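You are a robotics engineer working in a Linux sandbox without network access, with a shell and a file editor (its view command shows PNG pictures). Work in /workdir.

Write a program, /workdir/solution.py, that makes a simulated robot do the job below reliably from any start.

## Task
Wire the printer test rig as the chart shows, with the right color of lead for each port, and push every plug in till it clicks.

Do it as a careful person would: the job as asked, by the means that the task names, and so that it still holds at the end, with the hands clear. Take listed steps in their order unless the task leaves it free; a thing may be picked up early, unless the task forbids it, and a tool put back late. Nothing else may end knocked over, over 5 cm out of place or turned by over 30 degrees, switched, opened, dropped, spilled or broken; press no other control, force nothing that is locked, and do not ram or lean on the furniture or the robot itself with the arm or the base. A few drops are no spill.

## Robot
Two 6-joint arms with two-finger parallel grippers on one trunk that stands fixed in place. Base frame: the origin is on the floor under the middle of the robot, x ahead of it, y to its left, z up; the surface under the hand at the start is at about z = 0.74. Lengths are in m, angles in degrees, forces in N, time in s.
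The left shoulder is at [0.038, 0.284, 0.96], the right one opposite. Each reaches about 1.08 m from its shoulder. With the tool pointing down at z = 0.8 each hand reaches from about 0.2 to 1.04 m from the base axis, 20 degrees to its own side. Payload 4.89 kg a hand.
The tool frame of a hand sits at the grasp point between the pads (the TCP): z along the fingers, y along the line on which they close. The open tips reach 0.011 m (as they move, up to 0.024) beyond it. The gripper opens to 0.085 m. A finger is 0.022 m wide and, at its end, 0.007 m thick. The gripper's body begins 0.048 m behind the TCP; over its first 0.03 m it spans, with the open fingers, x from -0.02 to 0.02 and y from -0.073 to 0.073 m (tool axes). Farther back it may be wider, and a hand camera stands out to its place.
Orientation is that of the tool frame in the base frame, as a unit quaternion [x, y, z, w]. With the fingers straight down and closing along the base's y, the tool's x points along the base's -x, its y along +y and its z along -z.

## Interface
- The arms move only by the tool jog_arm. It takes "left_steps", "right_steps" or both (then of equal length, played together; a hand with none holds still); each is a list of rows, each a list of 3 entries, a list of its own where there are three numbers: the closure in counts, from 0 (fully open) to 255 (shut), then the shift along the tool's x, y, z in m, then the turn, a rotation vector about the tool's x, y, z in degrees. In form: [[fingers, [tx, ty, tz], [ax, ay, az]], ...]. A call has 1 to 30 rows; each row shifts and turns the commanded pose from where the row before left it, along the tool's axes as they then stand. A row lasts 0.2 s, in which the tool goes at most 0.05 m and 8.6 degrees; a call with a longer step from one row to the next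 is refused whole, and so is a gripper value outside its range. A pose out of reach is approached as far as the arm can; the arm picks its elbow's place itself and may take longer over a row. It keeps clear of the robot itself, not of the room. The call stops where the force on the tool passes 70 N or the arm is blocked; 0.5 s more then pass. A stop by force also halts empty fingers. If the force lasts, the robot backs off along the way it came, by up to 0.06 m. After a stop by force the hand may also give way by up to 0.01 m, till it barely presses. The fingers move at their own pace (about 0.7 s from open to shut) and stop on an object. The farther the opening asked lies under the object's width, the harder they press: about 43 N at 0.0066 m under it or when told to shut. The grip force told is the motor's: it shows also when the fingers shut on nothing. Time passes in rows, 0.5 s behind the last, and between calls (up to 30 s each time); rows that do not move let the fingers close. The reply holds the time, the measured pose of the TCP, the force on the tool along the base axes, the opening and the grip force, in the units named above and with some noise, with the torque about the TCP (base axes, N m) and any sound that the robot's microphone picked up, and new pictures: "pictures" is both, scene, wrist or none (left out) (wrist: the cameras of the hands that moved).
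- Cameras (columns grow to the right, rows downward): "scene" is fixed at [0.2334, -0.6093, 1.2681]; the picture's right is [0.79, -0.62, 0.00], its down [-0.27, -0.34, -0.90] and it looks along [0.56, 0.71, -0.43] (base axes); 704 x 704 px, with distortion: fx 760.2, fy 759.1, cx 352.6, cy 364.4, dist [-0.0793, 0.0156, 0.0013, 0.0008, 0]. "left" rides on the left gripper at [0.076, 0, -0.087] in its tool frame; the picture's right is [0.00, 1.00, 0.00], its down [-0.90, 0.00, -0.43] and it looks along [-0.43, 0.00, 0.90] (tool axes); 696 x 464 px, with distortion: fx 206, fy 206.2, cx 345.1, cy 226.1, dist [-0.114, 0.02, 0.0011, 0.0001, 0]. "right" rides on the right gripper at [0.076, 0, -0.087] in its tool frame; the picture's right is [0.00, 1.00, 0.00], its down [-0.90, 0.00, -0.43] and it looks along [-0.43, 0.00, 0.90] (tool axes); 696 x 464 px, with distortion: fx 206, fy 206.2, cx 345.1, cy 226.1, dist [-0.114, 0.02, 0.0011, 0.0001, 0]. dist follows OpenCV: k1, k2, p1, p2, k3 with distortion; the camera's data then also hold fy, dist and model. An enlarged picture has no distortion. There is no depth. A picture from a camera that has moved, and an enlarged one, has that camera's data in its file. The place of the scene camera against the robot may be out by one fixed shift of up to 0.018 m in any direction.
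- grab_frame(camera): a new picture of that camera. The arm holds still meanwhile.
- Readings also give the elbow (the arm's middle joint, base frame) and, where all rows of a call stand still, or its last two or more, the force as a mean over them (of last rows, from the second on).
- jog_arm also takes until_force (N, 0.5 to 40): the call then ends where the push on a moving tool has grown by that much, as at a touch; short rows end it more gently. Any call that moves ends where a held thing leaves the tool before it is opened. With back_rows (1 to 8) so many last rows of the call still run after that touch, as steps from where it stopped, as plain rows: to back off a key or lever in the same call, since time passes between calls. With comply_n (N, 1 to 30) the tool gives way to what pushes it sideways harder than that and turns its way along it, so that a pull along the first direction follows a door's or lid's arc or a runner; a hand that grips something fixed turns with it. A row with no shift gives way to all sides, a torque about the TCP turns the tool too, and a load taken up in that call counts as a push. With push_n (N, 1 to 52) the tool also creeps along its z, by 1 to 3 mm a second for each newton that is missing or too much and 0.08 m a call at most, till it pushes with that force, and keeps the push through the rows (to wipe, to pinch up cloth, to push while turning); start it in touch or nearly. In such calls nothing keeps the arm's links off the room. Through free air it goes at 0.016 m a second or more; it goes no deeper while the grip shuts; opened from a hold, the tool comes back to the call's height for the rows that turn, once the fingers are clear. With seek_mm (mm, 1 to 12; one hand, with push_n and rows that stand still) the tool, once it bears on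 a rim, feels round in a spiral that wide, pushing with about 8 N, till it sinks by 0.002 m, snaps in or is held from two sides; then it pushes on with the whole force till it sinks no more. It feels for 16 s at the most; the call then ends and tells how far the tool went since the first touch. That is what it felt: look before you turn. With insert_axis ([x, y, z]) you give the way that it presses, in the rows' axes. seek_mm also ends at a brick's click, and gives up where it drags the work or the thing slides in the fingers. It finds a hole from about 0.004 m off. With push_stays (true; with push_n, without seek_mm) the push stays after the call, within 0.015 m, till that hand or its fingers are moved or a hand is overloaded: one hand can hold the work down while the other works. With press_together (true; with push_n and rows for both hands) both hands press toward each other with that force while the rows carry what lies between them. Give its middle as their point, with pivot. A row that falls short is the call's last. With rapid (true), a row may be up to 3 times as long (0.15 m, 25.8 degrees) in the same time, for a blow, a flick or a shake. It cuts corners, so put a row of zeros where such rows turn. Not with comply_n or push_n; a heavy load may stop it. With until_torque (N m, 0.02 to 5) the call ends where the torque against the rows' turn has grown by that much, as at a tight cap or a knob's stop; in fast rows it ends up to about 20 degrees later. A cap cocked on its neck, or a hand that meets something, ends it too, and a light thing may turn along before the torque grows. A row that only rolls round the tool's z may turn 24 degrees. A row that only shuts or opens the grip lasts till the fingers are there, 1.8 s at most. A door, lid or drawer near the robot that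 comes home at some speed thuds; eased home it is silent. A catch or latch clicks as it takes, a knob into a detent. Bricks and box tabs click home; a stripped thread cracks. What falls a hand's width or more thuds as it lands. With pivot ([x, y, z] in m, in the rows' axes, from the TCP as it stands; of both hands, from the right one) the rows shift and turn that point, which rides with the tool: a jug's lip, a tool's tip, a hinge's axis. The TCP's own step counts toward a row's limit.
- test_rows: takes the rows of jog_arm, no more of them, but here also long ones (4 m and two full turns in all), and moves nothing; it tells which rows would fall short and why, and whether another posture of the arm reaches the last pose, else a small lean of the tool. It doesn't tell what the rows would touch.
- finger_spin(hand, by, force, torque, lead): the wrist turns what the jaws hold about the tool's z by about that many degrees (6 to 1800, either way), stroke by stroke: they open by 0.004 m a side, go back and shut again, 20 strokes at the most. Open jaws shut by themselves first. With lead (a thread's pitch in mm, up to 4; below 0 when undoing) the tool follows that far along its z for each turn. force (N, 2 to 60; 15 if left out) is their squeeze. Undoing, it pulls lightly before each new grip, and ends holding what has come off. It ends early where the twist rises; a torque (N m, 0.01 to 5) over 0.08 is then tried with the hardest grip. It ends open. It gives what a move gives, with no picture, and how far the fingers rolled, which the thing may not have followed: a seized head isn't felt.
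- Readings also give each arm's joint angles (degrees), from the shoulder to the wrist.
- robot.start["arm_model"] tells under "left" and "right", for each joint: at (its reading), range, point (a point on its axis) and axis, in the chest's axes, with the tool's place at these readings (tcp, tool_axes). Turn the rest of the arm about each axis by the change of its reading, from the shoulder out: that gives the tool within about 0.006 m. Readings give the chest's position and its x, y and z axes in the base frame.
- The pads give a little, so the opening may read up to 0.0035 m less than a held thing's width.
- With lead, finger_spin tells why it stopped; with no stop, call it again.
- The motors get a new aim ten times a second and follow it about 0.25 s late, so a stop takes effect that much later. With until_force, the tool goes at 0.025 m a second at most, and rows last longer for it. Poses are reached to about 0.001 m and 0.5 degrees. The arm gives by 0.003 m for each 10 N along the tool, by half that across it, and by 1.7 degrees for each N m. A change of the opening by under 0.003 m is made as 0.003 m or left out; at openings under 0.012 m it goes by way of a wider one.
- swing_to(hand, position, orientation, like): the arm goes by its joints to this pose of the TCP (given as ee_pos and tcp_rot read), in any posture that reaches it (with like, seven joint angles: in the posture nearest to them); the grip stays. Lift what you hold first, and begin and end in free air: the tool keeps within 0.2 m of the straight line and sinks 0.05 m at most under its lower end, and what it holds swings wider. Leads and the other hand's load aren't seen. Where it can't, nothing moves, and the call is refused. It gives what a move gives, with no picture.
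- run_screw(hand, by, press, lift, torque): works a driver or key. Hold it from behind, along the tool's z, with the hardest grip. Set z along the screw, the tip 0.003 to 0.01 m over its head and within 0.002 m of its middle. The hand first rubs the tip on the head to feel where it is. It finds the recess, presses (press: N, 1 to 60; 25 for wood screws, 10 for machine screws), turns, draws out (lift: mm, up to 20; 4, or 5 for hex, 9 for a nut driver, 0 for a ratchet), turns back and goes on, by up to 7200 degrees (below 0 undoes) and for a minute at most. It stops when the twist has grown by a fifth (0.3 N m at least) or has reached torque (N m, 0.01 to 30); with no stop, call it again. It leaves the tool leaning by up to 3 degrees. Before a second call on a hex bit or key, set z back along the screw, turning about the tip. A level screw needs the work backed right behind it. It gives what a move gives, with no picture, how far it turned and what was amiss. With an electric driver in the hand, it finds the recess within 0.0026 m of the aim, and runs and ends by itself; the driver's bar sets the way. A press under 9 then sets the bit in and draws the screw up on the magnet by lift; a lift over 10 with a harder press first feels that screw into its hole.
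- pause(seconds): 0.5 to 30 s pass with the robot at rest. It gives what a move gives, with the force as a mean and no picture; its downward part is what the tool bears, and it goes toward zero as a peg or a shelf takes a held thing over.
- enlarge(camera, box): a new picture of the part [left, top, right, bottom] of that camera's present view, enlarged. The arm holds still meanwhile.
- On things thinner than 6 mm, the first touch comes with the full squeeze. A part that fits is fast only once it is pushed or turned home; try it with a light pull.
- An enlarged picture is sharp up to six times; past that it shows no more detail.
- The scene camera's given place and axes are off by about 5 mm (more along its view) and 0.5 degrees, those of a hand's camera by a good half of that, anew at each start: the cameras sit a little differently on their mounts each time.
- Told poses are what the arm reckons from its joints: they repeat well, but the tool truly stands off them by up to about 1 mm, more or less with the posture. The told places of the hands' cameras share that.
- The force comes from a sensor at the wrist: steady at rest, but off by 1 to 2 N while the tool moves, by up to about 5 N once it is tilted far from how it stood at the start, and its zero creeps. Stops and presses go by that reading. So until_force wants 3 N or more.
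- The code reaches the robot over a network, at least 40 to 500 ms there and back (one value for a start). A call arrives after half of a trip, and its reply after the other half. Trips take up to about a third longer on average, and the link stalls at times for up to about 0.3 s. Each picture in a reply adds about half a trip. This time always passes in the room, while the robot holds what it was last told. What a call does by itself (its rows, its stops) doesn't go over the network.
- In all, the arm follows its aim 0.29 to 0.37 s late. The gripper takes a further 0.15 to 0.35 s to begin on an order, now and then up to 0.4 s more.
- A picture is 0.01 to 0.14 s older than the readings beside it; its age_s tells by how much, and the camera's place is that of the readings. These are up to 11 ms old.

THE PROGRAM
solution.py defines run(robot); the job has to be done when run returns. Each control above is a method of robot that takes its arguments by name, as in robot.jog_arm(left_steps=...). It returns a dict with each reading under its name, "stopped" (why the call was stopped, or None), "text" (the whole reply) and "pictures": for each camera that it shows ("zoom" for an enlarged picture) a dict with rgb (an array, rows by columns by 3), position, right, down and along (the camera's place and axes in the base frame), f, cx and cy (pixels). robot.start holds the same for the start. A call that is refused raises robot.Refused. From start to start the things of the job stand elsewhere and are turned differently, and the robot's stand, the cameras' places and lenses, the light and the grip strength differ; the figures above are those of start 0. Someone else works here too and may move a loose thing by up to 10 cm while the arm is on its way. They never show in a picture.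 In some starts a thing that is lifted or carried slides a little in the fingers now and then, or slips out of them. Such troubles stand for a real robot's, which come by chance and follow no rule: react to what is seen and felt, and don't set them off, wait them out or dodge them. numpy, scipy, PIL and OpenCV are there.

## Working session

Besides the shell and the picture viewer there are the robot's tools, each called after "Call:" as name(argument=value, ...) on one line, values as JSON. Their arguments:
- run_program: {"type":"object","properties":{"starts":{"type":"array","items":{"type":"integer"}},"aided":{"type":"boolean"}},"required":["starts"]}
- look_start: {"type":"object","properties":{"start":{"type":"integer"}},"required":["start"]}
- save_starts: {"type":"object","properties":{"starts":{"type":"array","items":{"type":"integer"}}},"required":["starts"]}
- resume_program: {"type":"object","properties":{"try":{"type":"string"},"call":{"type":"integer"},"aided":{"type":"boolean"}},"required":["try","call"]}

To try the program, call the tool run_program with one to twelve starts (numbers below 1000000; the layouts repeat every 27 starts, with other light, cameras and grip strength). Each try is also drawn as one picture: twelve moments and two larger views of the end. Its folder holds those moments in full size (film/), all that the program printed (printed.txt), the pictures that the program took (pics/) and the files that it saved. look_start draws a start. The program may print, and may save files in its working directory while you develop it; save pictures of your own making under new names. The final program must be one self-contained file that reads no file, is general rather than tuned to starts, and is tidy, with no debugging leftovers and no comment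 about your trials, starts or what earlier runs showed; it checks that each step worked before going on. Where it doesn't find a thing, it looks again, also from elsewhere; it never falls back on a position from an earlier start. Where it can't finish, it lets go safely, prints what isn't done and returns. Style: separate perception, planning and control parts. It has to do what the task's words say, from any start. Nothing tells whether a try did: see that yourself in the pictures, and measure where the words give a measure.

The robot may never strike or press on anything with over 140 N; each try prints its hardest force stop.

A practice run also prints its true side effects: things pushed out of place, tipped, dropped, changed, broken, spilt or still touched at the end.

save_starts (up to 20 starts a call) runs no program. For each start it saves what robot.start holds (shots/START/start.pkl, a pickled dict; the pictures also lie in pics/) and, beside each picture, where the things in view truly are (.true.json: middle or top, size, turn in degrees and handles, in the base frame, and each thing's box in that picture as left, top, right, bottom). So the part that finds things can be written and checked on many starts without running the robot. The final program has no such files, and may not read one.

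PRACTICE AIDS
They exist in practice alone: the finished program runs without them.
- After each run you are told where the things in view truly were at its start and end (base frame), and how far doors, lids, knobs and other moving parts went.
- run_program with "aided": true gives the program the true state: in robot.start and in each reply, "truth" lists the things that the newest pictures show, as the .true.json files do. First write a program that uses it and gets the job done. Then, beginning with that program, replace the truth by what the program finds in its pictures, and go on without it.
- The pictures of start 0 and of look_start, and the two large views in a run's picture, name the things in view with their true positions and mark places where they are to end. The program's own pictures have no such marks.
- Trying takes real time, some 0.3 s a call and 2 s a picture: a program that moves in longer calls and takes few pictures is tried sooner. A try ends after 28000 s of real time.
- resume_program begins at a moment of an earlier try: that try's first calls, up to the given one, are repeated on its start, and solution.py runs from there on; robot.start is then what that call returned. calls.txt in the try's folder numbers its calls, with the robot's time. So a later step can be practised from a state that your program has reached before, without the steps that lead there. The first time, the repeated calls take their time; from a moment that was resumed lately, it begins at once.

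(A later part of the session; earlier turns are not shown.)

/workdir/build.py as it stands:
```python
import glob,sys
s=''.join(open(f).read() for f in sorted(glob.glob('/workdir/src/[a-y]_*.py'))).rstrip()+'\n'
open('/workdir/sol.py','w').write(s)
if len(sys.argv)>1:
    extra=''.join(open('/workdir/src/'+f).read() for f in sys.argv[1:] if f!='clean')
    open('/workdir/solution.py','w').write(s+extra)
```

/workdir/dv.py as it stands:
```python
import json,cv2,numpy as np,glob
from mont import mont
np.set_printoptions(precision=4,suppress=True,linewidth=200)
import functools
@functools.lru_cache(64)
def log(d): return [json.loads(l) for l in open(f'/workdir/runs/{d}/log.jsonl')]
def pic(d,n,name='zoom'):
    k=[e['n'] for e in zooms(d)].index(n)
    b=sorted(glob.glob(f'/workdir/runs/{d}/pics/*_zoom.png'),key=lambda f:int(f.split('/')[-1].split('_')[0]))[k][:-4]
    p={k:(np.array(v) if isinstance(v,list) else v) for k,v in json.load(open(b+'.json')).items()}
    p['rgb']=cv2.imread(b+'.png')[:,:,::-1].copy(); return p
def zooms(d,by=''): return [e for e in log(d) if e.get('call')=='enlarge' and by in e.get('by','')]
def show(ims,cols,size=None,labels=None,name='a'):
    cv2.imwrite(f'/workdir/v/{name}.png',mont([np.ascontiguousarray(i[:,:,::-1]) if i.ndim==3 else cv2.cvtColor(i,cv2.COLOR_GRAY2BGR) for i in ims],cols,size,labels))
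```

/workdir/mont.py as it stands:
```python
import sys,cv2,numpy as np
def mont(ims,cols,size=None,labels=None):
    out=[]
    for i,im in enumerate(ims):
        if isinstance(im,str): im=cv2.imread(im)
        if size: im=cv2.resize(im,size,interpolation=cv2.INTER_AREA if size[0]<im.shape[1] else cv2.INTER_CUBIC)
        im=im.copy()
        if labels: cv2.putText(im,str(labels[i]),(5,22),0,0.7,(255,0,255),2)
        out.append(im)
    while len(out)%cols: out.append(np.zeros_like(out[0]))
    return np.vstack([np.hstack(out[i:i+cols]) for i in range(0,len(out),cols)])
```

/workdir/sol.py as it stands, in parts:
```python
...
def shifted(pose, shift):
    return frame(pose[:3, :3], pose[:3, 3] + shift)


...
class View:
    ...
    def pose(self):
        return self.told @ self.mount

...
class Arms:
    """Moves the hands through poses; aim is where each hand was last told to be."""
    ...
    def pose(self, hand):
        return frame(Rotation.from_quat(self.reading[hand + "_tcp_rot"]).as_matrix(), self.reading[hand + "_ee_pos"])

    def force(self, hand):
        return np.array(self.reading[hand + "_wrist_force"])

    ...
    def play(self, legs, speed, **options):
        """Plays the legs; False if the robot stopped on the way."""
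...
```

```bash
cd /workdir; cat > ins.py <<'EOF'
from dv import *
import sys
def ins(d,maxp=3):
    L=log(d); i=0; cur=None; np_=0
    for e in L:
        if e.get('enter')=='wire': print('WIRE',e['a'][0])
        if e.get('enter')=='insert': print(' insert',e['a']); np_=0
        if e.get('enter')=='push_home': cur=e['a']; np_+=1; home=np.array(cur[1])[:3,3]; s=''
        elif e.get('leave')=='push_home':
            if np_<=maxp or e.get('out'): print('   ',np_,s,e.get('out'))
            cur=None
        elif cur and e.get('call')=='jog_arm':
            h=cur[0]; s+=f"#{e['n']} d={((np.array(e[h+'_ee_pos'])-home)*1e3).round(1).tolist()} F={e[h+'_wrist_force']} {'S' if e['stopped'] else '-'} {e.get('heard') or ''}| "
if __name__=='__main__':
    for d in sys.argv[2:]: print(d); ins(d,int(sys.argv[1]))
EOF
python ins.py 2 009_start0 009_start9 | cut -c1-260; python -c "
from dv import *
print([e for e in log('009_start0') if e.get('stopped')][1]['text'])"
```

```text
009_start0
WIRE yellow
 insert ['left', 2]
    1 #50 d=[-0.2, -0.1, 6.0] F=[0.4, -0.4, -0.8] S | #52 d=[-0.5, -0.1, 1.1] F=[-1.2, -1.6, 0.9] S snap|  True
 insert ['right', 9]
    1 #61 d=[0.3, 0.4, 8.1] F=[3.4, 1.1, 2.6] S |  None
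    2 #67 d=[0.3, 0.1, 7.9] F=[3.2, 0.9, 3.4] S |  None
    6 #91 d=[0.4, 0.5, 5.9] F=[2.5, 1.1, 0.6] S | #93 d=[0.0, 0.3, -0.3] F=[3.7, 0.5, 5.9] S snap|  True
WIRE blue
 insert ['left', 6]
    1 #133 d=[-0.5, -0.2, 5.1] F=[-0.4, -0.1, -1.8] S | #135 d=[-0.4, -0.3, 1.1] F=[-1.5, -1.5, 1.1] S snap|  True
 insert ['right', 0]
    1 #144 d=[0.2, -0.1, 7.0] F=[2.6, 0.9, 3.7] S | #146 d=[0.0, -0.5, -0.1] F=[3.3, -0.3, 5.4] S snap|  True
WIRE white
 insert ['left', 4]
    1 #176 d=[-0.4, 0.8, 9.6] F=[-1.3, 0.4, -0.5] S |  None
    2 #182 d=[-0.6, 1.0, 9.0] F=[0.1, -0.2, -0.4] S |  None
WIRE green
 insert ['left', 3]
    1 #300 d=[-0.5, -0.4, 14.1] F=[-1.2, 0.9, 0.3] S |  None
    2 #306 d=[-0.6, -0.1, 8.3] F=[-1.9, 1.9, 1.0] S |  None
WIRE red
 insert ['left', 5]
    1 #414 d=[-0.1, -0.3, 6.1] F=[1.2, -0.6, -1.9] S | #416 d=[-0.6, -0.3, 0.7] F=[0.3, 0.6, 1.2] S snap|  True
 insert ['right', 1]
    1 #425 d=[0.4, -0.5, 9.9] F=[2.1, 1.3, 4.9] S |  None
    2 #431 d=[-0.3, 0.5, 10.7] F=[1.4, 0.9, 4.2] S |  None
WIRE white
009_start9
WIRE white
 insert ['left', 4]
    1 #72 d=[-0.3, -0.1, 11.0] F=[-1.4, 0.8, 2.3] S |  None
    2 #78 d=[-0.2, 0.1, 11.3] F=[-1.2, -0.2, 1.7] S |  None
WIRE yellow
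 insert ['left', 2]
    1 #176 d=[-0.2, 0.3, 8.5] F=[-1.9, 0.5, 1.8] S |  None
    2 #182 d=[-0.4, -0.1, 9.3] F=[-1.2, 0.3, 1.7] S |  None
WIRE blue
 insert ['left', 6]
    1 #280 d=[-0.1, 0.3, 9.9] F=[-4.2, 0.3, 0.3] S |  None
    2 #286 d=[0.9, -0.0, 8.5] F=[-1.1, 1.1, 1.7] S |  None
WIRE red
WIRE green
WIRE green
WIRE white
WIRE red
['heard: snap', "stopped in row 9 (left hand): the force on the tool changed by as much as was asked; the commanded pose now lies on the row's line, as far along as the tool got"]
```

```bash
cd /workdir; cat > hov.py <<'EOF'
from dv import *
import sys
def firsts(d):
    out=[]; f=False
    for e in log(d):
        if e.get('enter')=='insert': f=e['a']
        if f and e.get('call')=='enlarge' and 'insert' in e['by']: out.append((e['n'],f)); f=False
    return out
if __name__=='__main__':
    ims=[];lb=[]
    for d in sys.argv[1:]:
        for n,a in firsts(d):
            im=pic(d,n)['rgb'][:,150:546]; ims.append((255*(im/255.)**0.7).astype(np.uint8)); lb.append(f'{d[9:]} #{n} {a[0][0]}{a[1]}')
    show(ims,7,(258,300),lb)
EOF
python hov.py 009_start0 009_start9 009_start2 009_start4; python ins.py 1 009_start2 009_start4 | cut -c1-200
```

```text
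009_start2
WIRE red
 insert ['left', 5]
    1 #50 d=[0.8, -0.4, 9.8] F=[-1.5, -2.2, 2.6] S |  None
WIRE blue
 insert ['left', 6]
    1 #174 d=[0.6, 0.1, 6.5] F=[-1.4, -1.3, 0.8] S | #176 d=[0.5, 0.1, 1.4] F=[-2.0, -2.6, 1.5] S snap|  True
 insert ['right', 0]
    1 #185 d=[-0.0, 0.2, 4.3] F=[2.5, 1.8, -0.4] S | #187 d=[-0.3, 0.0, 1.7] F=[3.6, 2.0, 2.7] S | #189 d=[-0.3, -0.1, 1.4] F=[3.6, 1.5, 3.1] S |  False
WIRE yellow
 insert ['left', 2]
    1 #319 d=[0.4, -0.1, 8.6] F=[-2.9, -1.4, 1.4] S |  None
WIRE white
 insert ['left', 4]
    1 #433 d=[0.3, -0.1, 8.8] F=[-2.6, -2.0, 1.7] S |  None
    7 #469 d=[0.4, -1.4, 6.3] F=[-2.7, -1.7, -0.8] S | #471 d=[0.2, -1.3, 1.5] F=[-3.9, -2.3, 1.8] S snap|  True
 insert ['right', 7]
    1 #480 d=[0.5, 0.4, 5.5] F=[3.0, 2.3, -0.2] S | #482 d=[-0.3, -0.0, 0.9] F=[2.1, 1.6, 2.4] S snap|  True
WIRE green
 insert ['left', 3]
    1 #533 d=[0.3, -0.5, 7.1] F=[-2.0, -1.7, 2.3] S |  None
WIRE red
WIRE red
WIRE red
009_start4
WIRE yellow
 insert ['left', 2]
    1 #50 d=[-0.6, -0.3, 5.9] F=[-2.3, 1.6, -0.8] S | #52 d=[-1.3, -0.3, 0.2] F=[-3.6, 1.7, 1.4] S snap|  True
 insert ['right', 9]
    1 #61 d=[-0.1, 0.1, 4.6] F=[1.8, 0.2, -2.1] S | #63 d=[-0.2, -0.1, -0.1] F=[-1.5, -0.3, -0.1] S snap|  True
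WIRE red
 insert ['left', 5]
    1 #103 d=[-0.6, -0.3, 4.4] F=[0.4, 1.4, -1.2] S | #105 d=[-0.9, -0.2, 1.4] F=[-2.8, 1.3, 0.8] S | #107 d=[-0.5, -0.1, 0.5] F=[-3.2, 1.3, 0.6] S |  False
```

View /workdir/v/a.png

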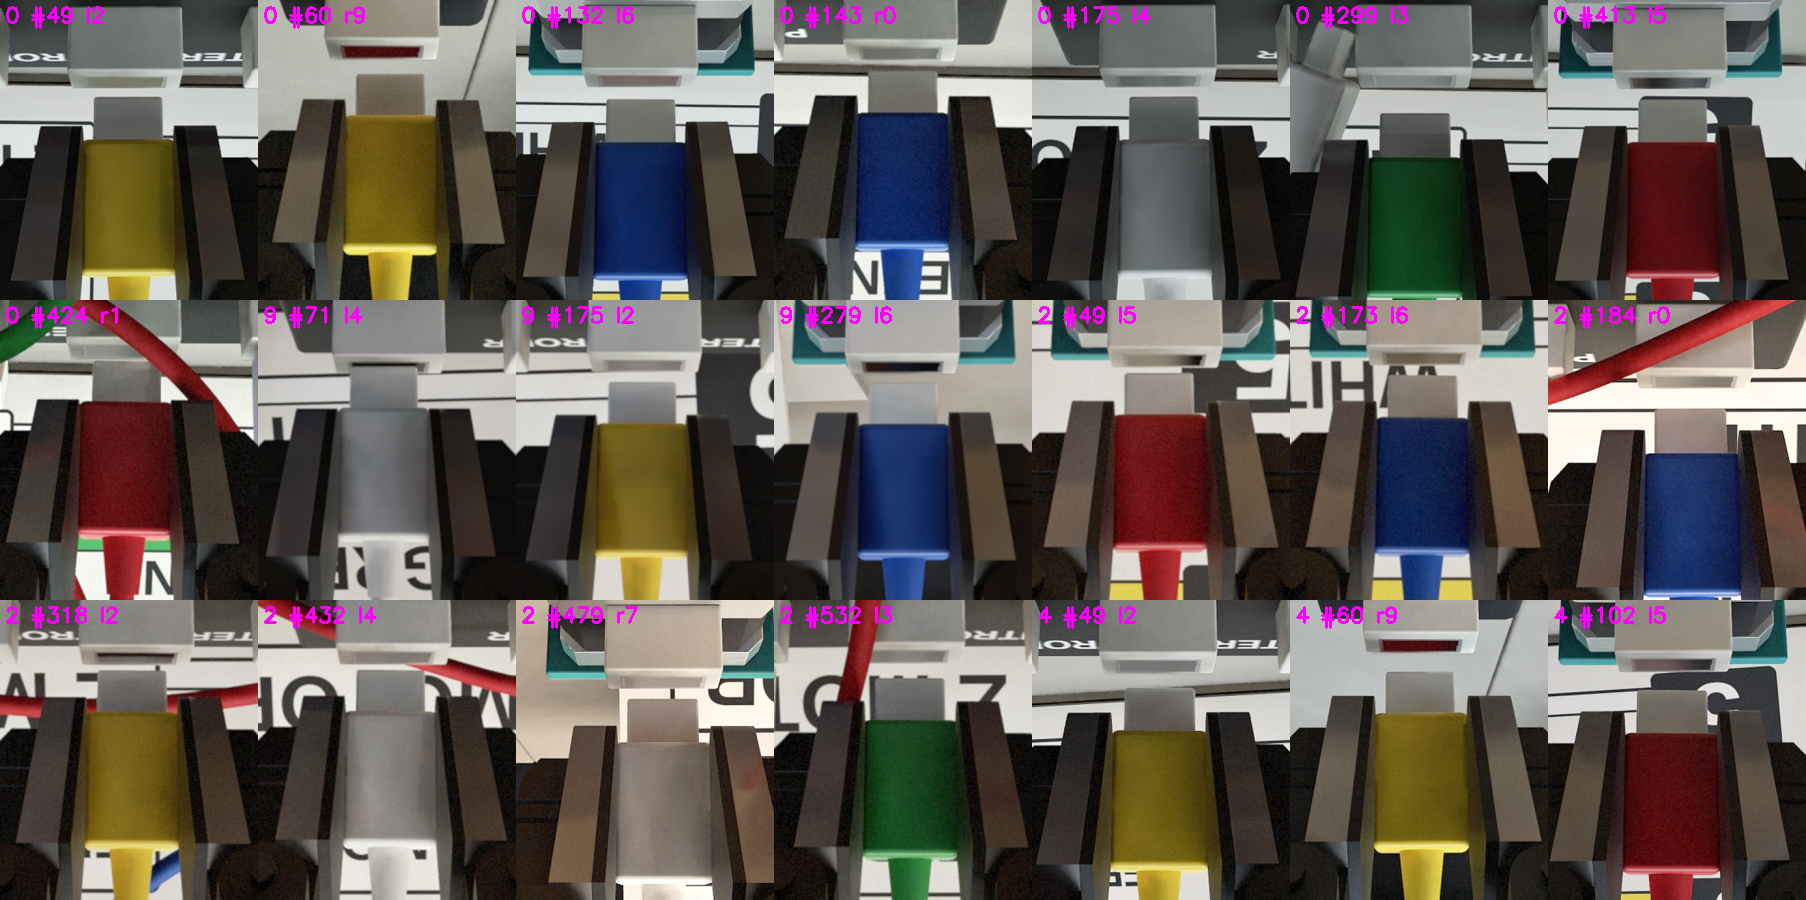

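```bash
cd /workdir; cat > seq.py <<'EOF'
from dv import *
import sys
def seq(d,a,b,h):
    for e in log(d):
        if e.get('call') and a<=e['n']<=b:
            print(e['n'],e['call'],e.get('by','').split('<')[1:3],round(e['time'],1),e[h+'_ee_pos'],e[h+'_wrist_force'],e[h+'_opening'],e.get('heard') or '',(e['stopped'] or '')[:60], e['cpu'])
if __name__=='__main__': seq(sys.argv[1],int(sys.argv[2]),int(sys.argv[3]),sys.argv[4])
EOF
python seq.py 009_start2 183 194 right; python seq.py 009_start4 102 113 left; python - <<'EOF'
from dv import *
for d,h in (('009_start9','left'),('009_start2','left')):
    L=log(d); out=[]
    for e in L:
        if e.get('enter')=='insert': out.append('\n')
        if e.get('enter')=='push_home': home=np.array(e['a'][1])[:3,3]; h=e['a'][0]; f=1
        elif e.get('call')=='jog_arm' and 'push_home' in e['by']: out.append(str(round((e[h+'_ee_pos'][2]-home[2])*1e3,1)))
    print(*out)
print({e['heard'] if isinstance(e['heard'],str) else str(e['heard']) for k in (0,2,4,9) for e in log(f'009_start{k}') if e.get('heard')})
EOF
```

```text
183 jog_arm ['move', 'carry'] 274.3 [0.8246, 0.0537, 0.8226] [2.3, 1.5, 0.2] 0.0159   0.0

 11.0 11.3 11.4 11.5 11.6 11.5 9.0 11.4 11.4 11.7 12.1 11.6 12.2 
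 8.5 9.3 9.2 9.2 9.4 9.3 9.8 9.4 9.5 9.3 10.0 9.2 9.3 
 9.9 8.5 9.1 9.1 9.3 9.2 9.3 9.3 9.2 9.3 9.5 9.3 9.2

 9.8 9.9 10.7 9.9 9.8 10.0 9.2 9.7 9.8 9.6 10.7 9.8 9.7 
 6.5 1.4 
 4.3 1.7 1.4 1.7 1.4 0.9 1.8 1.2 1.0 1.4 1.1 0.3 0.9 0.7 0.6 1.1 0.9 0.8 0.9 0.7 0.6 1.1 1.0 0.8 7.1 7.4 7.5 7.5 7.4 
 8.6 9.4 10.1 9.2 9.3 9.5 9.4 9.4 9.3 9.3 10.3 9.5 9.4 
 8.8 9.3 9.7 9.3 9.1 9.0 6.3 1.5 
 5.5 0.9 
 7.1 8.2 9.2 8.6 8.6 8.4 8.8 8.6 8.5 8.4 8.7 8.5 8.6
{'snap', 'thud'}Traceback (most recent call last):
  File "/workdir/seq.py", line 7, in <module>
    if __name__=='__main__': seq(sys.argv[1],int(sys.argv[2]),int(sys.argv[3]),sys.argv[4])
                             ~~~^^^^^^^^^^^^^^^^^^^^^^^^^^^^^^^^^^^^^^^^^^^^^^^^^^^^^^^^^^^
  File "/workdir/seq.py", line 6, in seq
    print(e['n'],e['call'],e.get('by','').split('<')[1:3],round(e['time'],1),e[h+'_ee_pos'],e[h+'_wrist_force'],e[h+'_opening'],e.get('heard') or '',(e['stopped'] or '')[:60], e['cpu'])
                                                                ~^^^^^^^^
KeyError: 'time'
Traceback (most recent call last):
  File "/workdir/seq.py", line 7, in <module>
    if __name__=='__main__': seq(sys.argv[1],int(sys.argv[2]),int(sys.argv[3]),sys.argv[4])
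                             ~~~^^^^^^^^^^^^^^^^^^^^^^^^^^^^^^^^^^^^^^^^^^^^^^^^^^^^^^^^^^^
  File "/workdir/seq.py", line 6, in seq
    print(e['n'],e['call'],e.get('by','').split('<')[1:3],round(e['time'],1),e[h+'_ee_pos'],e[h+'_wrist_force'],e[h+'_opening'],e.get('heard') or '',(e['stopped'] or '')[:60], e['cpu'])
                                                                ~^^^^^^^^
KeyError: 'time'
```

```bash
cd /workdir; cat > seq.py <<'EOF'
from dv import *
import sys
def seq(d,a,b,h):
    for e in log(d):
        if e.get('call') and a<=e['n']<=b:
            if 'time' in e: print(e['n'],e['call'][:5],'<'.join(e.get('by','').split('<')[1:3]),round(e['time'],1),e[h+'_ee_pos'],e[h+'_wrist_force'],e[h+'_opening'],e.get('heard') or '',(e['stopped'] or '')[11:60])
            else: print(e['n'],e['call'],e.get('heard') or '',[ (t['centre'],t['yaw'],t['tilt']) for t in e.get('truth',[]) if t['name']=='motor plug' and t['centre'][2]>0.76] if len(sys.argv)>5 else '')
if __name__=='__main__': seq(sys.argv[1],int(sys.argv[2]),int(sys.argv[3]),sys.argv[4])
EOF
python seq.py 009_start2 183 194 right t; python seq.py 009_start4 102 112 left t; python seq.py 009_start9 174 190 left t | grep -v pause
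```

```text
183 jog_a move<carry 274.3 [0.8246, 0.0537, 0.8226] [2.3, 1.5, 0.2] 0.0159  
184 enlarge  [([0.827, 0.12, 0.818], 90.0, 1), ([0.844, 0.053, 0.813], 89.0, 1)]
185 jog_a feel<push_home 277.1 [0.825, 0.0541, 0.8132] [2.5, 1.8, -0.4] 0.0159  row 6 (right hand): the force on the tool changed
186 pause push_home<g 278.5 [0.8251, 0.0542, 0.8156] [2.4, 1.3, 3.0] 0.0159  
187 jog_a feel<push_home 281.2 [0.8247, 0.0539, 0.8106] [3.6, 2.0, 2.7] 0.0159  row 9 (right hand): the force on the tool changed
188 pause push_home<g 282.5 [0.825, 0.0539, 0.8108] [3.4, 1.7, 2.6] 0.0159  
189 jog_a feel<push_home 285.3 [0.8247, 0.0538, 0.8103] [3.6, 1.5, 3.1] 0.0159  row 10 (right hand): the force on the tool change
190 pause insert<g 286.6 [0.825, 0.0538, 0.8105] [3.3, 1.6, 2.6] 0.0159  
191 jog_a move<carry 288.0 [0.8255, 0.054, 0.811] [5.6, 3.7, -15.4] 0.0159  
192 pause insert<g 289.5 [0.8255, 0.054, 0.8111] [5.8, 3.6, -15.5] 0.0159  
193 jog_a move<carry 290.9 [0.8254, 0.054, 0.8111] [13.1, 6.1, -33.3] 0.0159  
194 enlarge  [([0.827, 0.12, 0.818], 90.0, 1), ([0.844, 0.054, 0.802], 90.0, 1)]
102 enlarge  [([0.828, 0.334, 0.831], 90.0, 1), ([0.744, 0.086, 0.909], 91.0, 1), ([0.844, 0.14, 0.8], 90.0, 0), ([0.827, -0.12, 0.817], 90.0, 0)]
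103 jog_a feel<push_home 152.6 [0.8086, 0.3353, 0.8326] [0.4, 1.4, -1.2] 0.0159  row 6 (left hand): the force on the tool changed 
104 pause push_home<g 153.8 [0.8086, 0.3353, 0.8329] [-0.1, 1.4, -1.6] 0.0159  
105 jog_a feel<push_home 156.2 [0.8083, 0.3354, 0.8296] [-2.8, 1.3, 0.8] 0.0159  row 8 (left hand): the force on the tool changed 
106 pause push_home<g 157.3 [0.8086, 0.3354, 0.8297] [-3.7, 1.5, 1.1] 0.0159  
107 jog_a feel<push_home 159.6 [0.8087, 0.3355, 0.8287] [-3.2, 1.3, 0.6] 0.0165  row 8 (left hand): the force on the tool changed 
108 pause insert<g 160.8 [0.8088, 0.3355, 0.8287] [0.3, 1.4, 2.1] 0.0165  
109 jog_a move<carry 162.0 [0.8093, 0.3359, 0.829] [-2.9, 1.4, -22.6] 0.0165  
110 pause insert<g 163.2 [0.8093, 0.3359, 0.829] [-2.8, 1.4, -23.0] 0.0165  
111 jog_a move<carry 164.6 [0.8079, 0.3354, 0.8527] [-0.1, 1.3, 0.1] 0.0159  
112 enlarge  [([0.826, 0.335, 0.842], 90.0, 0), ([0.744, 0.086, 0.909], 91.0, 1), ([0.844, 0.14, 0.8], 90.0, 0), ([0.827, -0.12, 0.817], 90.0, 0)]
174 jog_a move<carry 208.0 [0.8752, 0.0898, 0.8226] [-2.2, 0.2, 0.9] 0.016  
175 enlarge  [([0.895, 0.089, 0.811], 90.0, 1), ([0.795, -0.159, 0.91], 90.0, 1)]
176 jog_a feel<push_home 209.8 [0.8748, 0.0901, 0.8179] [-1.9, 0.5, 1.8] 0.016  row 5 (left hand): the force on the tool changed 
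178 jog_a move<carry 211.8 [0.8762, 0.0897, 0.8216] [-1.7, 0.3, 0.3] 0.016  
180 jog_a move<carry 213.9 [0.8731, 0.0895, 0.8225] [-1.6, 0.4, 0.4] 0.016  
181 enlarge  [([0.892, 0.089, 0.811], 90.0, 1), ([0.795, -0.159, 0.91], 90.0, 1)]
182 jog_a feel<push_home 215.7 [0.873, 0.0897, 0.8187] [-1.2, 0.3, 1.7] 0.016  row 5 (left hand): the force on the tool changed 
184 jog_a move<carry 217.7 [0.8728, 0.0898, 0.8222] [-1.7, 0.7, 0.1] 0.016  
186 jog_a move<carry 219.7 [0.8767, 0.0893, 0.8224] [-2.0, 0.1, -0.2] 0.016  
187 enlarge  [([0.896, 0.089, 0.811], 89.0, 1), ([0.795, -0.159, 0.91], 90.0, 1)]
188 jog_a feel<push_home 221.5 [0.8766, 0.0898, 0.8186] [-1.9, 0.1, 1.4] 0.016  row 5 (left hand): the force on the tool changed 
190 jog_a move<carry 223.5 [0.8771, 0.0898, 0.8223] [-1.5, -0.2, 0.3] 0.016  
```

```bash
cd /workdir; cat > src/z_probe.py <<'EOF'

def run(robot):
    np.set_printoptions(precision=1,suppress=True)
    arms=Arms(robot); h='left'; arms.closure={'left':255,'right':255}
    p0=arms.pose(h)
    for i in range(1,17):
        arms.play([{h:shifted(p0,-0.002*i*Z)},{h:shifted(p0,-0.002*i*Z)},{h:shifted(p0,-0.002*i*Z)}],0.02)
        print(i*2,(arms.pose(h)-p0)[:3,3]*1e3,arms.force(h),arms.reading.get('heard') or '',end=' |')
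        if arms.force(h)[2]>38: break
EOF
python build.py z_probe.py
```

```text
(no output)
```

Call:
resume_program(try="009_start2", call=48)

```text
start 2: the program ran to its end; ended at 96 s after 13 calls; force stops 0; side effects: rig red lead a is still touched; rig red lead b is still touched; picture: runs/010_start2/film.png
truly, at the start (base frame, m): motor lead middle [0.652, -0.073, 0.744]; motor plug middle [0.686, 0.143, 0.746], turned -17.0 degrees; motor plug middle [0.677, -0.292, 0.746], turned -167.0 degrees; motor lead middle [0.731, -0.046, 0.743]; motor plug middle [0.731, 0.177, 0.746], turned 0.0 degrees; motor plug middle [0.731, -0.27, 0.746], turned 180.0 degrees; motor lead middle [0.634, -0.078, 0.743]; motor plug middle [0.629, 0.145, 0.746], turned 1.0 degrees; motor plug middle [0.64, -0.301, 0.746], turned -179.0 degrees; motor lead middle [0.762, -0.01, 0.743]; motor plug middle [0.762, 0.213, 0.746], turned 0.0 degrees; motor plug middle [0.762, -0.234, 0.746], turned 180.0 degrees; motor lead middle [0.685, -0.012, 0.743]; motor plug middle [0.669, 0.21, 0.746], turned 1.0 degrees; motor plug middle [0.694, -0.235, 0.746], turned 180.0 degrees; servo middle [0.712, -0.41, 0.749], turned -84.0 degrees
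truly, at the end (base frame, m): motor lead middle [0.652, -0.073, 0.744]; motor plug middle [0.686, 0.143, 0.746], turned -17.0 degrees; motor plug middle [0.677, -0.292, 0.746], turned -167.0 degrees; motor lead middle [0.812, 0.064, 0.956]; motor plug middle [0.827, 0.184, 0.825], turned 89.0 degrees; motor plug middle [0.742, -0.066, 0.911], turned 90.0 degrees; motor lead middle [0.634, -0.078, 0.743]; motor plug middle [0.629, 0.145, 0.746], turned 1.0 degrees; motor plug middle [0.64, -0.301, 0.746], turned -179.0 degrees; motor lead middle [0.762, -0.01, 0.743]; motor plug middle [0.762, 0.213, 0.746], turned 0.0 degrees; motor plug middle [0.762, -0.234, 0.746], turned 180.0 degrees; motor lead middle [0.685, -0.012, 0.743]; motor plug middle [0.669, 0.21, 0.746], turned 1.0 degrees; motor plug middle [0.694, -0.235, 0.746], turned 180.0 degrees; knurled nut middle [0.8, 0.33, 0.747], turned -90.0 degrees
2 [-0.1  0.  -2.2] [-2.3 -1.7  1.2]  |4 [ 0.3  0.  -4. ] [-0.3 -1.4  3. ]  |6 [ 0.2  0.1 -4.2] [ 1.1 -2.4  5.9]  |8 [ 0.1  0.  -4.2] [-1.9 -0.7 10. ]  |10 [ 0.   0.  -4.3] [-2.4 -0.4 13.5]  |12 [-0.1  0.  -4.4] [-2.8 -0.3 16.9]  |14 [-0.2  0.  -4.4] [-3.1  0.  20.4]  |16 [-0.4  0.1 -4.5] [-3.4  0.  24.3]  |18 [-0.4  0.3 -4.6] [-3.4  0.3 27.5]  |20 [-0.5  0.3 -4.7] [-4.   0.1 30.7]  |22 [-0.6  0.3 -4.8] [-4.4  0.4 34.2]  |24 [-0.7  0.3 -4.9] [-4.9  0.8 37.8]  |26 [-0.8  0.3 -5. ] [-5.   1.1 39.8]  |
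```

Call:
resume_program(try="009_start9", call=174)

```text
start 9: the program ran to its end; ended at 229 s after 16 calls; force stops 0; side effects: rig yellow lead a is still touched; rig yellow lead b is still touched; picture: runs/011_start9/film.png
truly, at the start (base frame, m): motor lead middle [0.719, 0.033, 0.743]; motor plug middle [0.727, 0.256, 0.746], turned -2.0 degrees; motor plug middle [0.71, -0.191, 0.746], turned 178.0 degrees; motor lead middle [0.793, 0.028, 0.743]; motor plug middle [0.782, 0.251, 0.746], turned 3.0 degrees; motor plug middle [0.806, -0.195, 0.746], turned -174.0 degrees; motor lead middle [0.682, 0.004, 0.743]; motor plug middle [0.686, 0.228, 0.746], turned -1.0 degrees; motor plug middle [0.677, -0.219, 0.746], turned 179.0 degrees; motor lead middle [0.812, 0.09, 0.743]; motor plug middle [0.812, 0.313, 0.746], turned 0.0 degrees; motor plug middle [0.812, -0.134, 0.746], turned -180.0 degrees; motor lead middle [0.743, 0.118, 0.743]; motor plug middle [0.738, 0.341, 0.746], turned 1.0 degrees; motor plug middle [0.748, -0.106, 0.746], turned -179.0 degrees; knurled nut middle [0.79, 0.43, 0.747], turned -90.0 degrees
truly, at the end (base frame, m): motor lead middle [0.719, 0.033, 0.743]; motor plug middle [0.727, 0.256, 0.746], turned -2.0 degrees; motor plug middle [0.71, -0.191, 0.746], turned 178.0 degrees; motor lead middle [0.793, 0.028, 0.743]; motor plug middle [0.782, 0.251, 0.746], turned 3.0 degrees; motor plug middle [0.806, -0.195, 0.746], turned -174.0 degrees; motor lead middle [0.865, -0.026, 0.942]; motor plug middle [0.894, 0.09, 0.8], turned 90.0 degrees; motor plug middle [0.794, -0.159, 0.91], turned 90.0 degrees; motor lead middle [0.812, 0.09, 0.743]; motor plug middle [0.812, 0.313,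 0.746], turned 0.0 degrees; motor plug middle [0.812, -0.134, 0.746], turned -180.0 degrees; motor lead middle [0.929, -0.151, 0.746]; motor plug middle [0.97, 0.049, 0.748], turned 63.0 degrees; motor plug middle [0.776, -0.233, 0.748], turned -23.0 degrees; wiring chart middle [1.082, -0.02, 0.873], turned -84.0 degrees
2 [-0.1  0.  -2.2] [-1.4  0.3  0.9]  |4 [-0.4  0.  -3.9] [-2.5  0.   1.6]  |6 [-0.2  0.1 -4.4] [-4.6  0.6  3.3]  |8 [-0.1  0.1 -4.4] [-5.4  1.3  7.8]  |10 [-0.4  0.3 -4.8] [-3.8  1.3 10.3]  |12 [-0.5  0.3 -6.9] [-6.   1.3  9.7]  |14 [-0.5  0.3 -7.4] [-6.9  1.4 12.2]  |16 [-0.6  0.3 -8. ] [-7.2  1.8 15.4]  |18 [ -0.3   0.5 -11.4] [-6.4  1.7 13.2] snap |20 [ -0.3   0.4 -11.4] [-6.9  2.2 15.1]  |22 [ -0.4   0.4 -11.5] [-7.4  2.4 18.1]  |24 [ -0.5   0.4 -11.6] [-7.7  2.7 21.2]  |26 [ -0.6   0.4 -11.7] [-8.   2.7 24.6]  |28 [ -0.8   0.4 -12.2] [-8.1  3.2 27.6]  |30 [ -0.9   0.5 -12.3] [-8.8  3.3 30.9]  |32 [ -0.9   0.5 -12.5] [-9.4  3.1 34.3]  |
```

```bash
cd /workdir; ls; ls runs | tail -30; wc -l src/*.py; cat build.py; cat src/a_geom.py src/b_view.py
```

```text
ba.py
build.py
cal0.npy
dv.py
hov.py
ins.py
lib0.py
lib1.py
log.jsonl
meas.py
mont.py
pics
runs
seq.py
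shots
sol.py
solution.py
src
start0
t1.py
t2.py
t3.py
t4.py
t5.py
t6.py
t7.py
tri.py
v
007_start1
007_start10
007_start11
007_start12
007_start2
007_start3
007_start4
007_start5
007_start6
007_start7
007_start8
007_start9
008_start0
008_start1
008_start10
008_start11
008_start2
008_start3
008_start4
008_start5
008_start6
008_start7
008_start8
008_start9
009_start0
009_start2
009_start4
009_start9
010_start2
011_start9
   90 src/a_geom.py
  103 src/b_view.py
   74 src/c_rig.py
  168 src/d_chart.py
  146 src/e_table.py
  155 src/h_plan.py
  112 src/m_arms.py
  281 src/p_job.py
   50 src/z_dev.py
    9 src/z_probe.py
   24 src/z_survey.py
 1212 total
import glob,sys
s=''.join(open(f).read() for f in sorted(glob.glob('/workdir/src/[a-y]_*.py'))).rstrip()+'\n'
open('/workdir/sol.py','w').write(s)
if len(sys.argv)>1:
    extra=''.join(open('/workdir/src/'+f).read() for f in sys.argv[1:] if f!='clean')
    open('/workdir/solution.py','w').write(s+extra)
"""Wires the printer test rig as its chart shows.

The hand cameras find the rig, read the chart and find the leads. Each lead is
taken by both plugs, one in each hand, and the plugs are pushed home in turn.
Lengths are in m, forces in N, angles in degrees; poses are 4 x 4 matrices.
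"""
from dataclasses import dataclass

import cv2
import numpy as np
from scipy.optimize import least_squares, linear_sum_assignment
from scipy.spatial.transform import Rotation

# ----------------------------------------------------------------------------
# Geometry and the shapes of the parts
# ----------------------------------------------------------------------------

HANDS = ("left", "right")
SIDE = {"left": 1, "right": -1}
OTHER = {"left": "right", "right": "left"}
X, Y, Z = np.eye(3)
TOOL_DOWN = np.diag([-1.0, 1.0, -1.0])
TABLE_HEIGHT = 0.74

# The rig's frame lies on the table under the middle port, x towards its back.
SOCKETS = np.array([[0.0, y, 0.048] for y in (0.064, 0.032, 0.0, -0.032, -0.064)]
                   + [[-0.017, y, 0.066] for y in (0.195, 0.130, -0.130, -0.195, -0.260)])
PORTS, DEVICES = range(5), range(5, 10)
SOCKET_SIZE, SOCKET_HOLE = (0.013, 0.020), (0.0066, 0.0136)
RIG_BLOCKS = ([(-0.059, 0.045, -0.294, 0.229, 0.012), (-0.038, 0.032, -0.084, 0.084, 0.036)]
              + [(-0.030, 0.030, y - 0.022, y + 0.022, 0.054) for y in SOCKETS[5:, 1]]
              + [(x - 0.007, x + 0.007, y - 0.010, y + 0.010, z) for x, y, z in SOCKETS])

# A plug's frame lies in the middle of its body's front, x towards the tip, z out of a flat side.
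PLUG_LENGTH, PLUG_WIDTH, PLUG_THICKNESS = 0.024, 0.016, 0.012
TONGUE_LENGTH, TONGUE_WIDTH, TONGUE_THICKNESS = 0.009, 0.0125, 0.006
CORD_WIDTH, CORD_LENGTH = 0.0045, 0.41


def frame(axes=np.eye(3), origin=(0.0, 0.0, 0.0)):
    pose = np.eye(4)
    pose[:3, :3], pose[:3, 3] = axes, origin
    return pose


def turn(axis, degrees):
    return Rotation.from_rotvec(np.asarray(axis) * degrees, degrees=True).as_matrix()


def turn_vector(axes):
    return Rotation.from_matrix(axes).as_rotvec(degrees=True)


def nudge(values):
    """The pose for a shift and a rotation vector (radians), given as six numbers."""
    return frame(Rotation.from_rotvec(values[3:6]).as_matrix(), values[:3])


def shifted(pose, shift):
    return frame(pose[:3, :3], pose[:3, 3] + shift)


def place(pose, points):
    return np.asarray(points, float) @ pose[:3, :3].T + pose[:3, 3]


def inverse(pose):
    return np.linalg.inv(pose)


def distance(a, b):
    return float(np.linalg.norm(a[:3, 3] - b[:3, 3]))


def heading(pose):
    return float(np.degrees(np.arctan2(pose[1, 0], pose[0, 0])))


def wrapped(degrees):
    return (degrees + 180) % 360 - 180


def corners(xs, ys, zs):
    return np.array([[x, y, z] for x in xs for y in ys for z in zs], float)


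def tool_axes(yaw=0.0, tilt=0.0):
    """Fingers down, then tilted forward, then turned about the vertical."""
    return turn(Z, yaw) @ turn(Y, -tilt) @ TOOL_DOWN


# ----------------------------------------------------------------------------
# Perception: pictures
# ----------------------------------------------------------------------------

HUES = {"red": 355, "yellow": 52, "green": 135, "blue": 222}
COLOURS = (*HUES, "white")


def camera_pose(picture):
    return frame(np.stack([picture[k] for k in ("right", "down", "along")], 1), picture["position"])


class Grid:
    """A raster on a plane: rows run along the plane's x, columns along its y."""

    def __init__(self, plane, xs, ys, step):
        self.plane, self.step = plane, step
        self.low = np.array([xs[0], ys[0]])
        self.shape = (int(round((xs[1] - xs[0]) / step)) + 1, int(round((ys[1] - ys[0]) / step)) + 1)

    def points(self, cells):
        flat = np.asarray(cells, float) * self.step + self.low
        return place(self.plane, np.concatenate([flat, np.zeros_like(flat[..., :1])], -1))

    def cells(self, points):
        return (place(inverse(self.plane), points)[..., :2] - self.low) / self.step

    def outline(self):
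        return self.points(corners((0, self.shape[0] - 1), (0, self.shape[1] - 1), (0,))[:, :2])

    def fill(self, image, points, value):
        hull = cv2.convexHull(np.round(self.cells(points)[:, ::-1]).astype(np.int32))
        cv2.fillConvexPoly(image, hull, value)


class View:
    """An undistorted picture; mount is the camera's true pose against its told one."""

    def __init__(self, picture, mount):
        self.rgb = np.ascontiguousarray(picture["rgb"])
        self.lens = np.array([[picture["f"], 0, picture["cx"]], [0, picture["f"], picture["cy"]], [0, 0, 1.0]])
        self.told, self.mount = camera_pose(picture), mount

    @property
    def pose(self):
        return self.told @ self.mount

    def project(self, points, mount=None):
        pose = self.pose if mount is None else self.told @ mount
        rays = place(inverse(pose), points) @ self.lens.T
        return rays[..., :2] / np.maximum(rays[..., 2:], 1e-6)

    def rays(self, pixels):
        pixels = np.asarray(pixels, float)
        rays = np.concatenate([pixels, np.ones_like(pixels[..., :1])], -1) @ np.linalg.inv(self.lens).T
        return rays @ self.pose[:3, :3].T

    def shows(self, points, margin=2):
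        pixels = self.project(points)
        return bool(np.all(pixels > margin) and np.all(pixels < np.array(self.rgb.shape[1::-1]) - margin))

    def rectify(self, grid):
        """The picture as it lies on the grid's plane, and where it covers the grid."""
        local = inverse(self.pose) @ grid.plane
        warp = self.lens @ np.stack([local[:3, 1] * grid.step, local[:3, 0] * grid.step,
                                     place(local, [*grid.low, 0.0])], 1)
        flags = cv2.INTER_LINEAR | cv2.WARP_INVERSE_MAP
        image = cv2.warpPerspective(self.rgb, warp, grid.shape[::-1], flags=flags, borderMode=cv2.BORDER_REPLICATE)
        seen = cv2.warpPerspective(np.full(self.rgb.shape[:2], 255, np.uint8), warp, grid.shape[::-1], flags=flags)
        return image, seen == 255


def grey(rgb):
    return cv2.cvtColor(rgb, cv2.COLOR_RGB2GRAY).astype(np.float32)


def disc(size):
    size = int(round(size)) | 1
    return cv2.getStructuringElement(cv2.MORPH_ELLIPSE, (size, size))


def ramp(values, low, high):
    return np.clip((values - low) / (high - low), 0, 1)


def tints(balanced):
    """How well each pixel of a white-balanced image fits each hue, from 0 to 1."""
    hue, saturation, value = cv2.split(cv2.cvtColor(balanced.astype(np.float32), cv2.COLOR_RGB2HSV))
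    vivid = ramp(saturation, 0.2, 0.4) * ramp(value, 0.1, 0.2)
    return {name: vivid * ramp(np.abs(wrapped(hue - middle)), 30, 18) for name, middle in HUES.items()}


def peak(scores):
    """The highest score and its (row, column), to a fraction of a cell."""
    spot = np.array(np.unravel_index(np.argmax(scores), scores.shape))
    fine = spot.astype(float)
    for axis, step in enumerate(np.eye(2, dtype=int)):
        if 0 < spot[axis] < scores.shape[axis] - 1:
            a, b, c = (float(scores[tuple(spot + k * step)]) for k in (-1, 0, 1))
            fine[axis] += 0.5 * (a - c) / min(a - 2 * b + c, -1e-9)
    return float(scores[tuple(spot)]), fine
```

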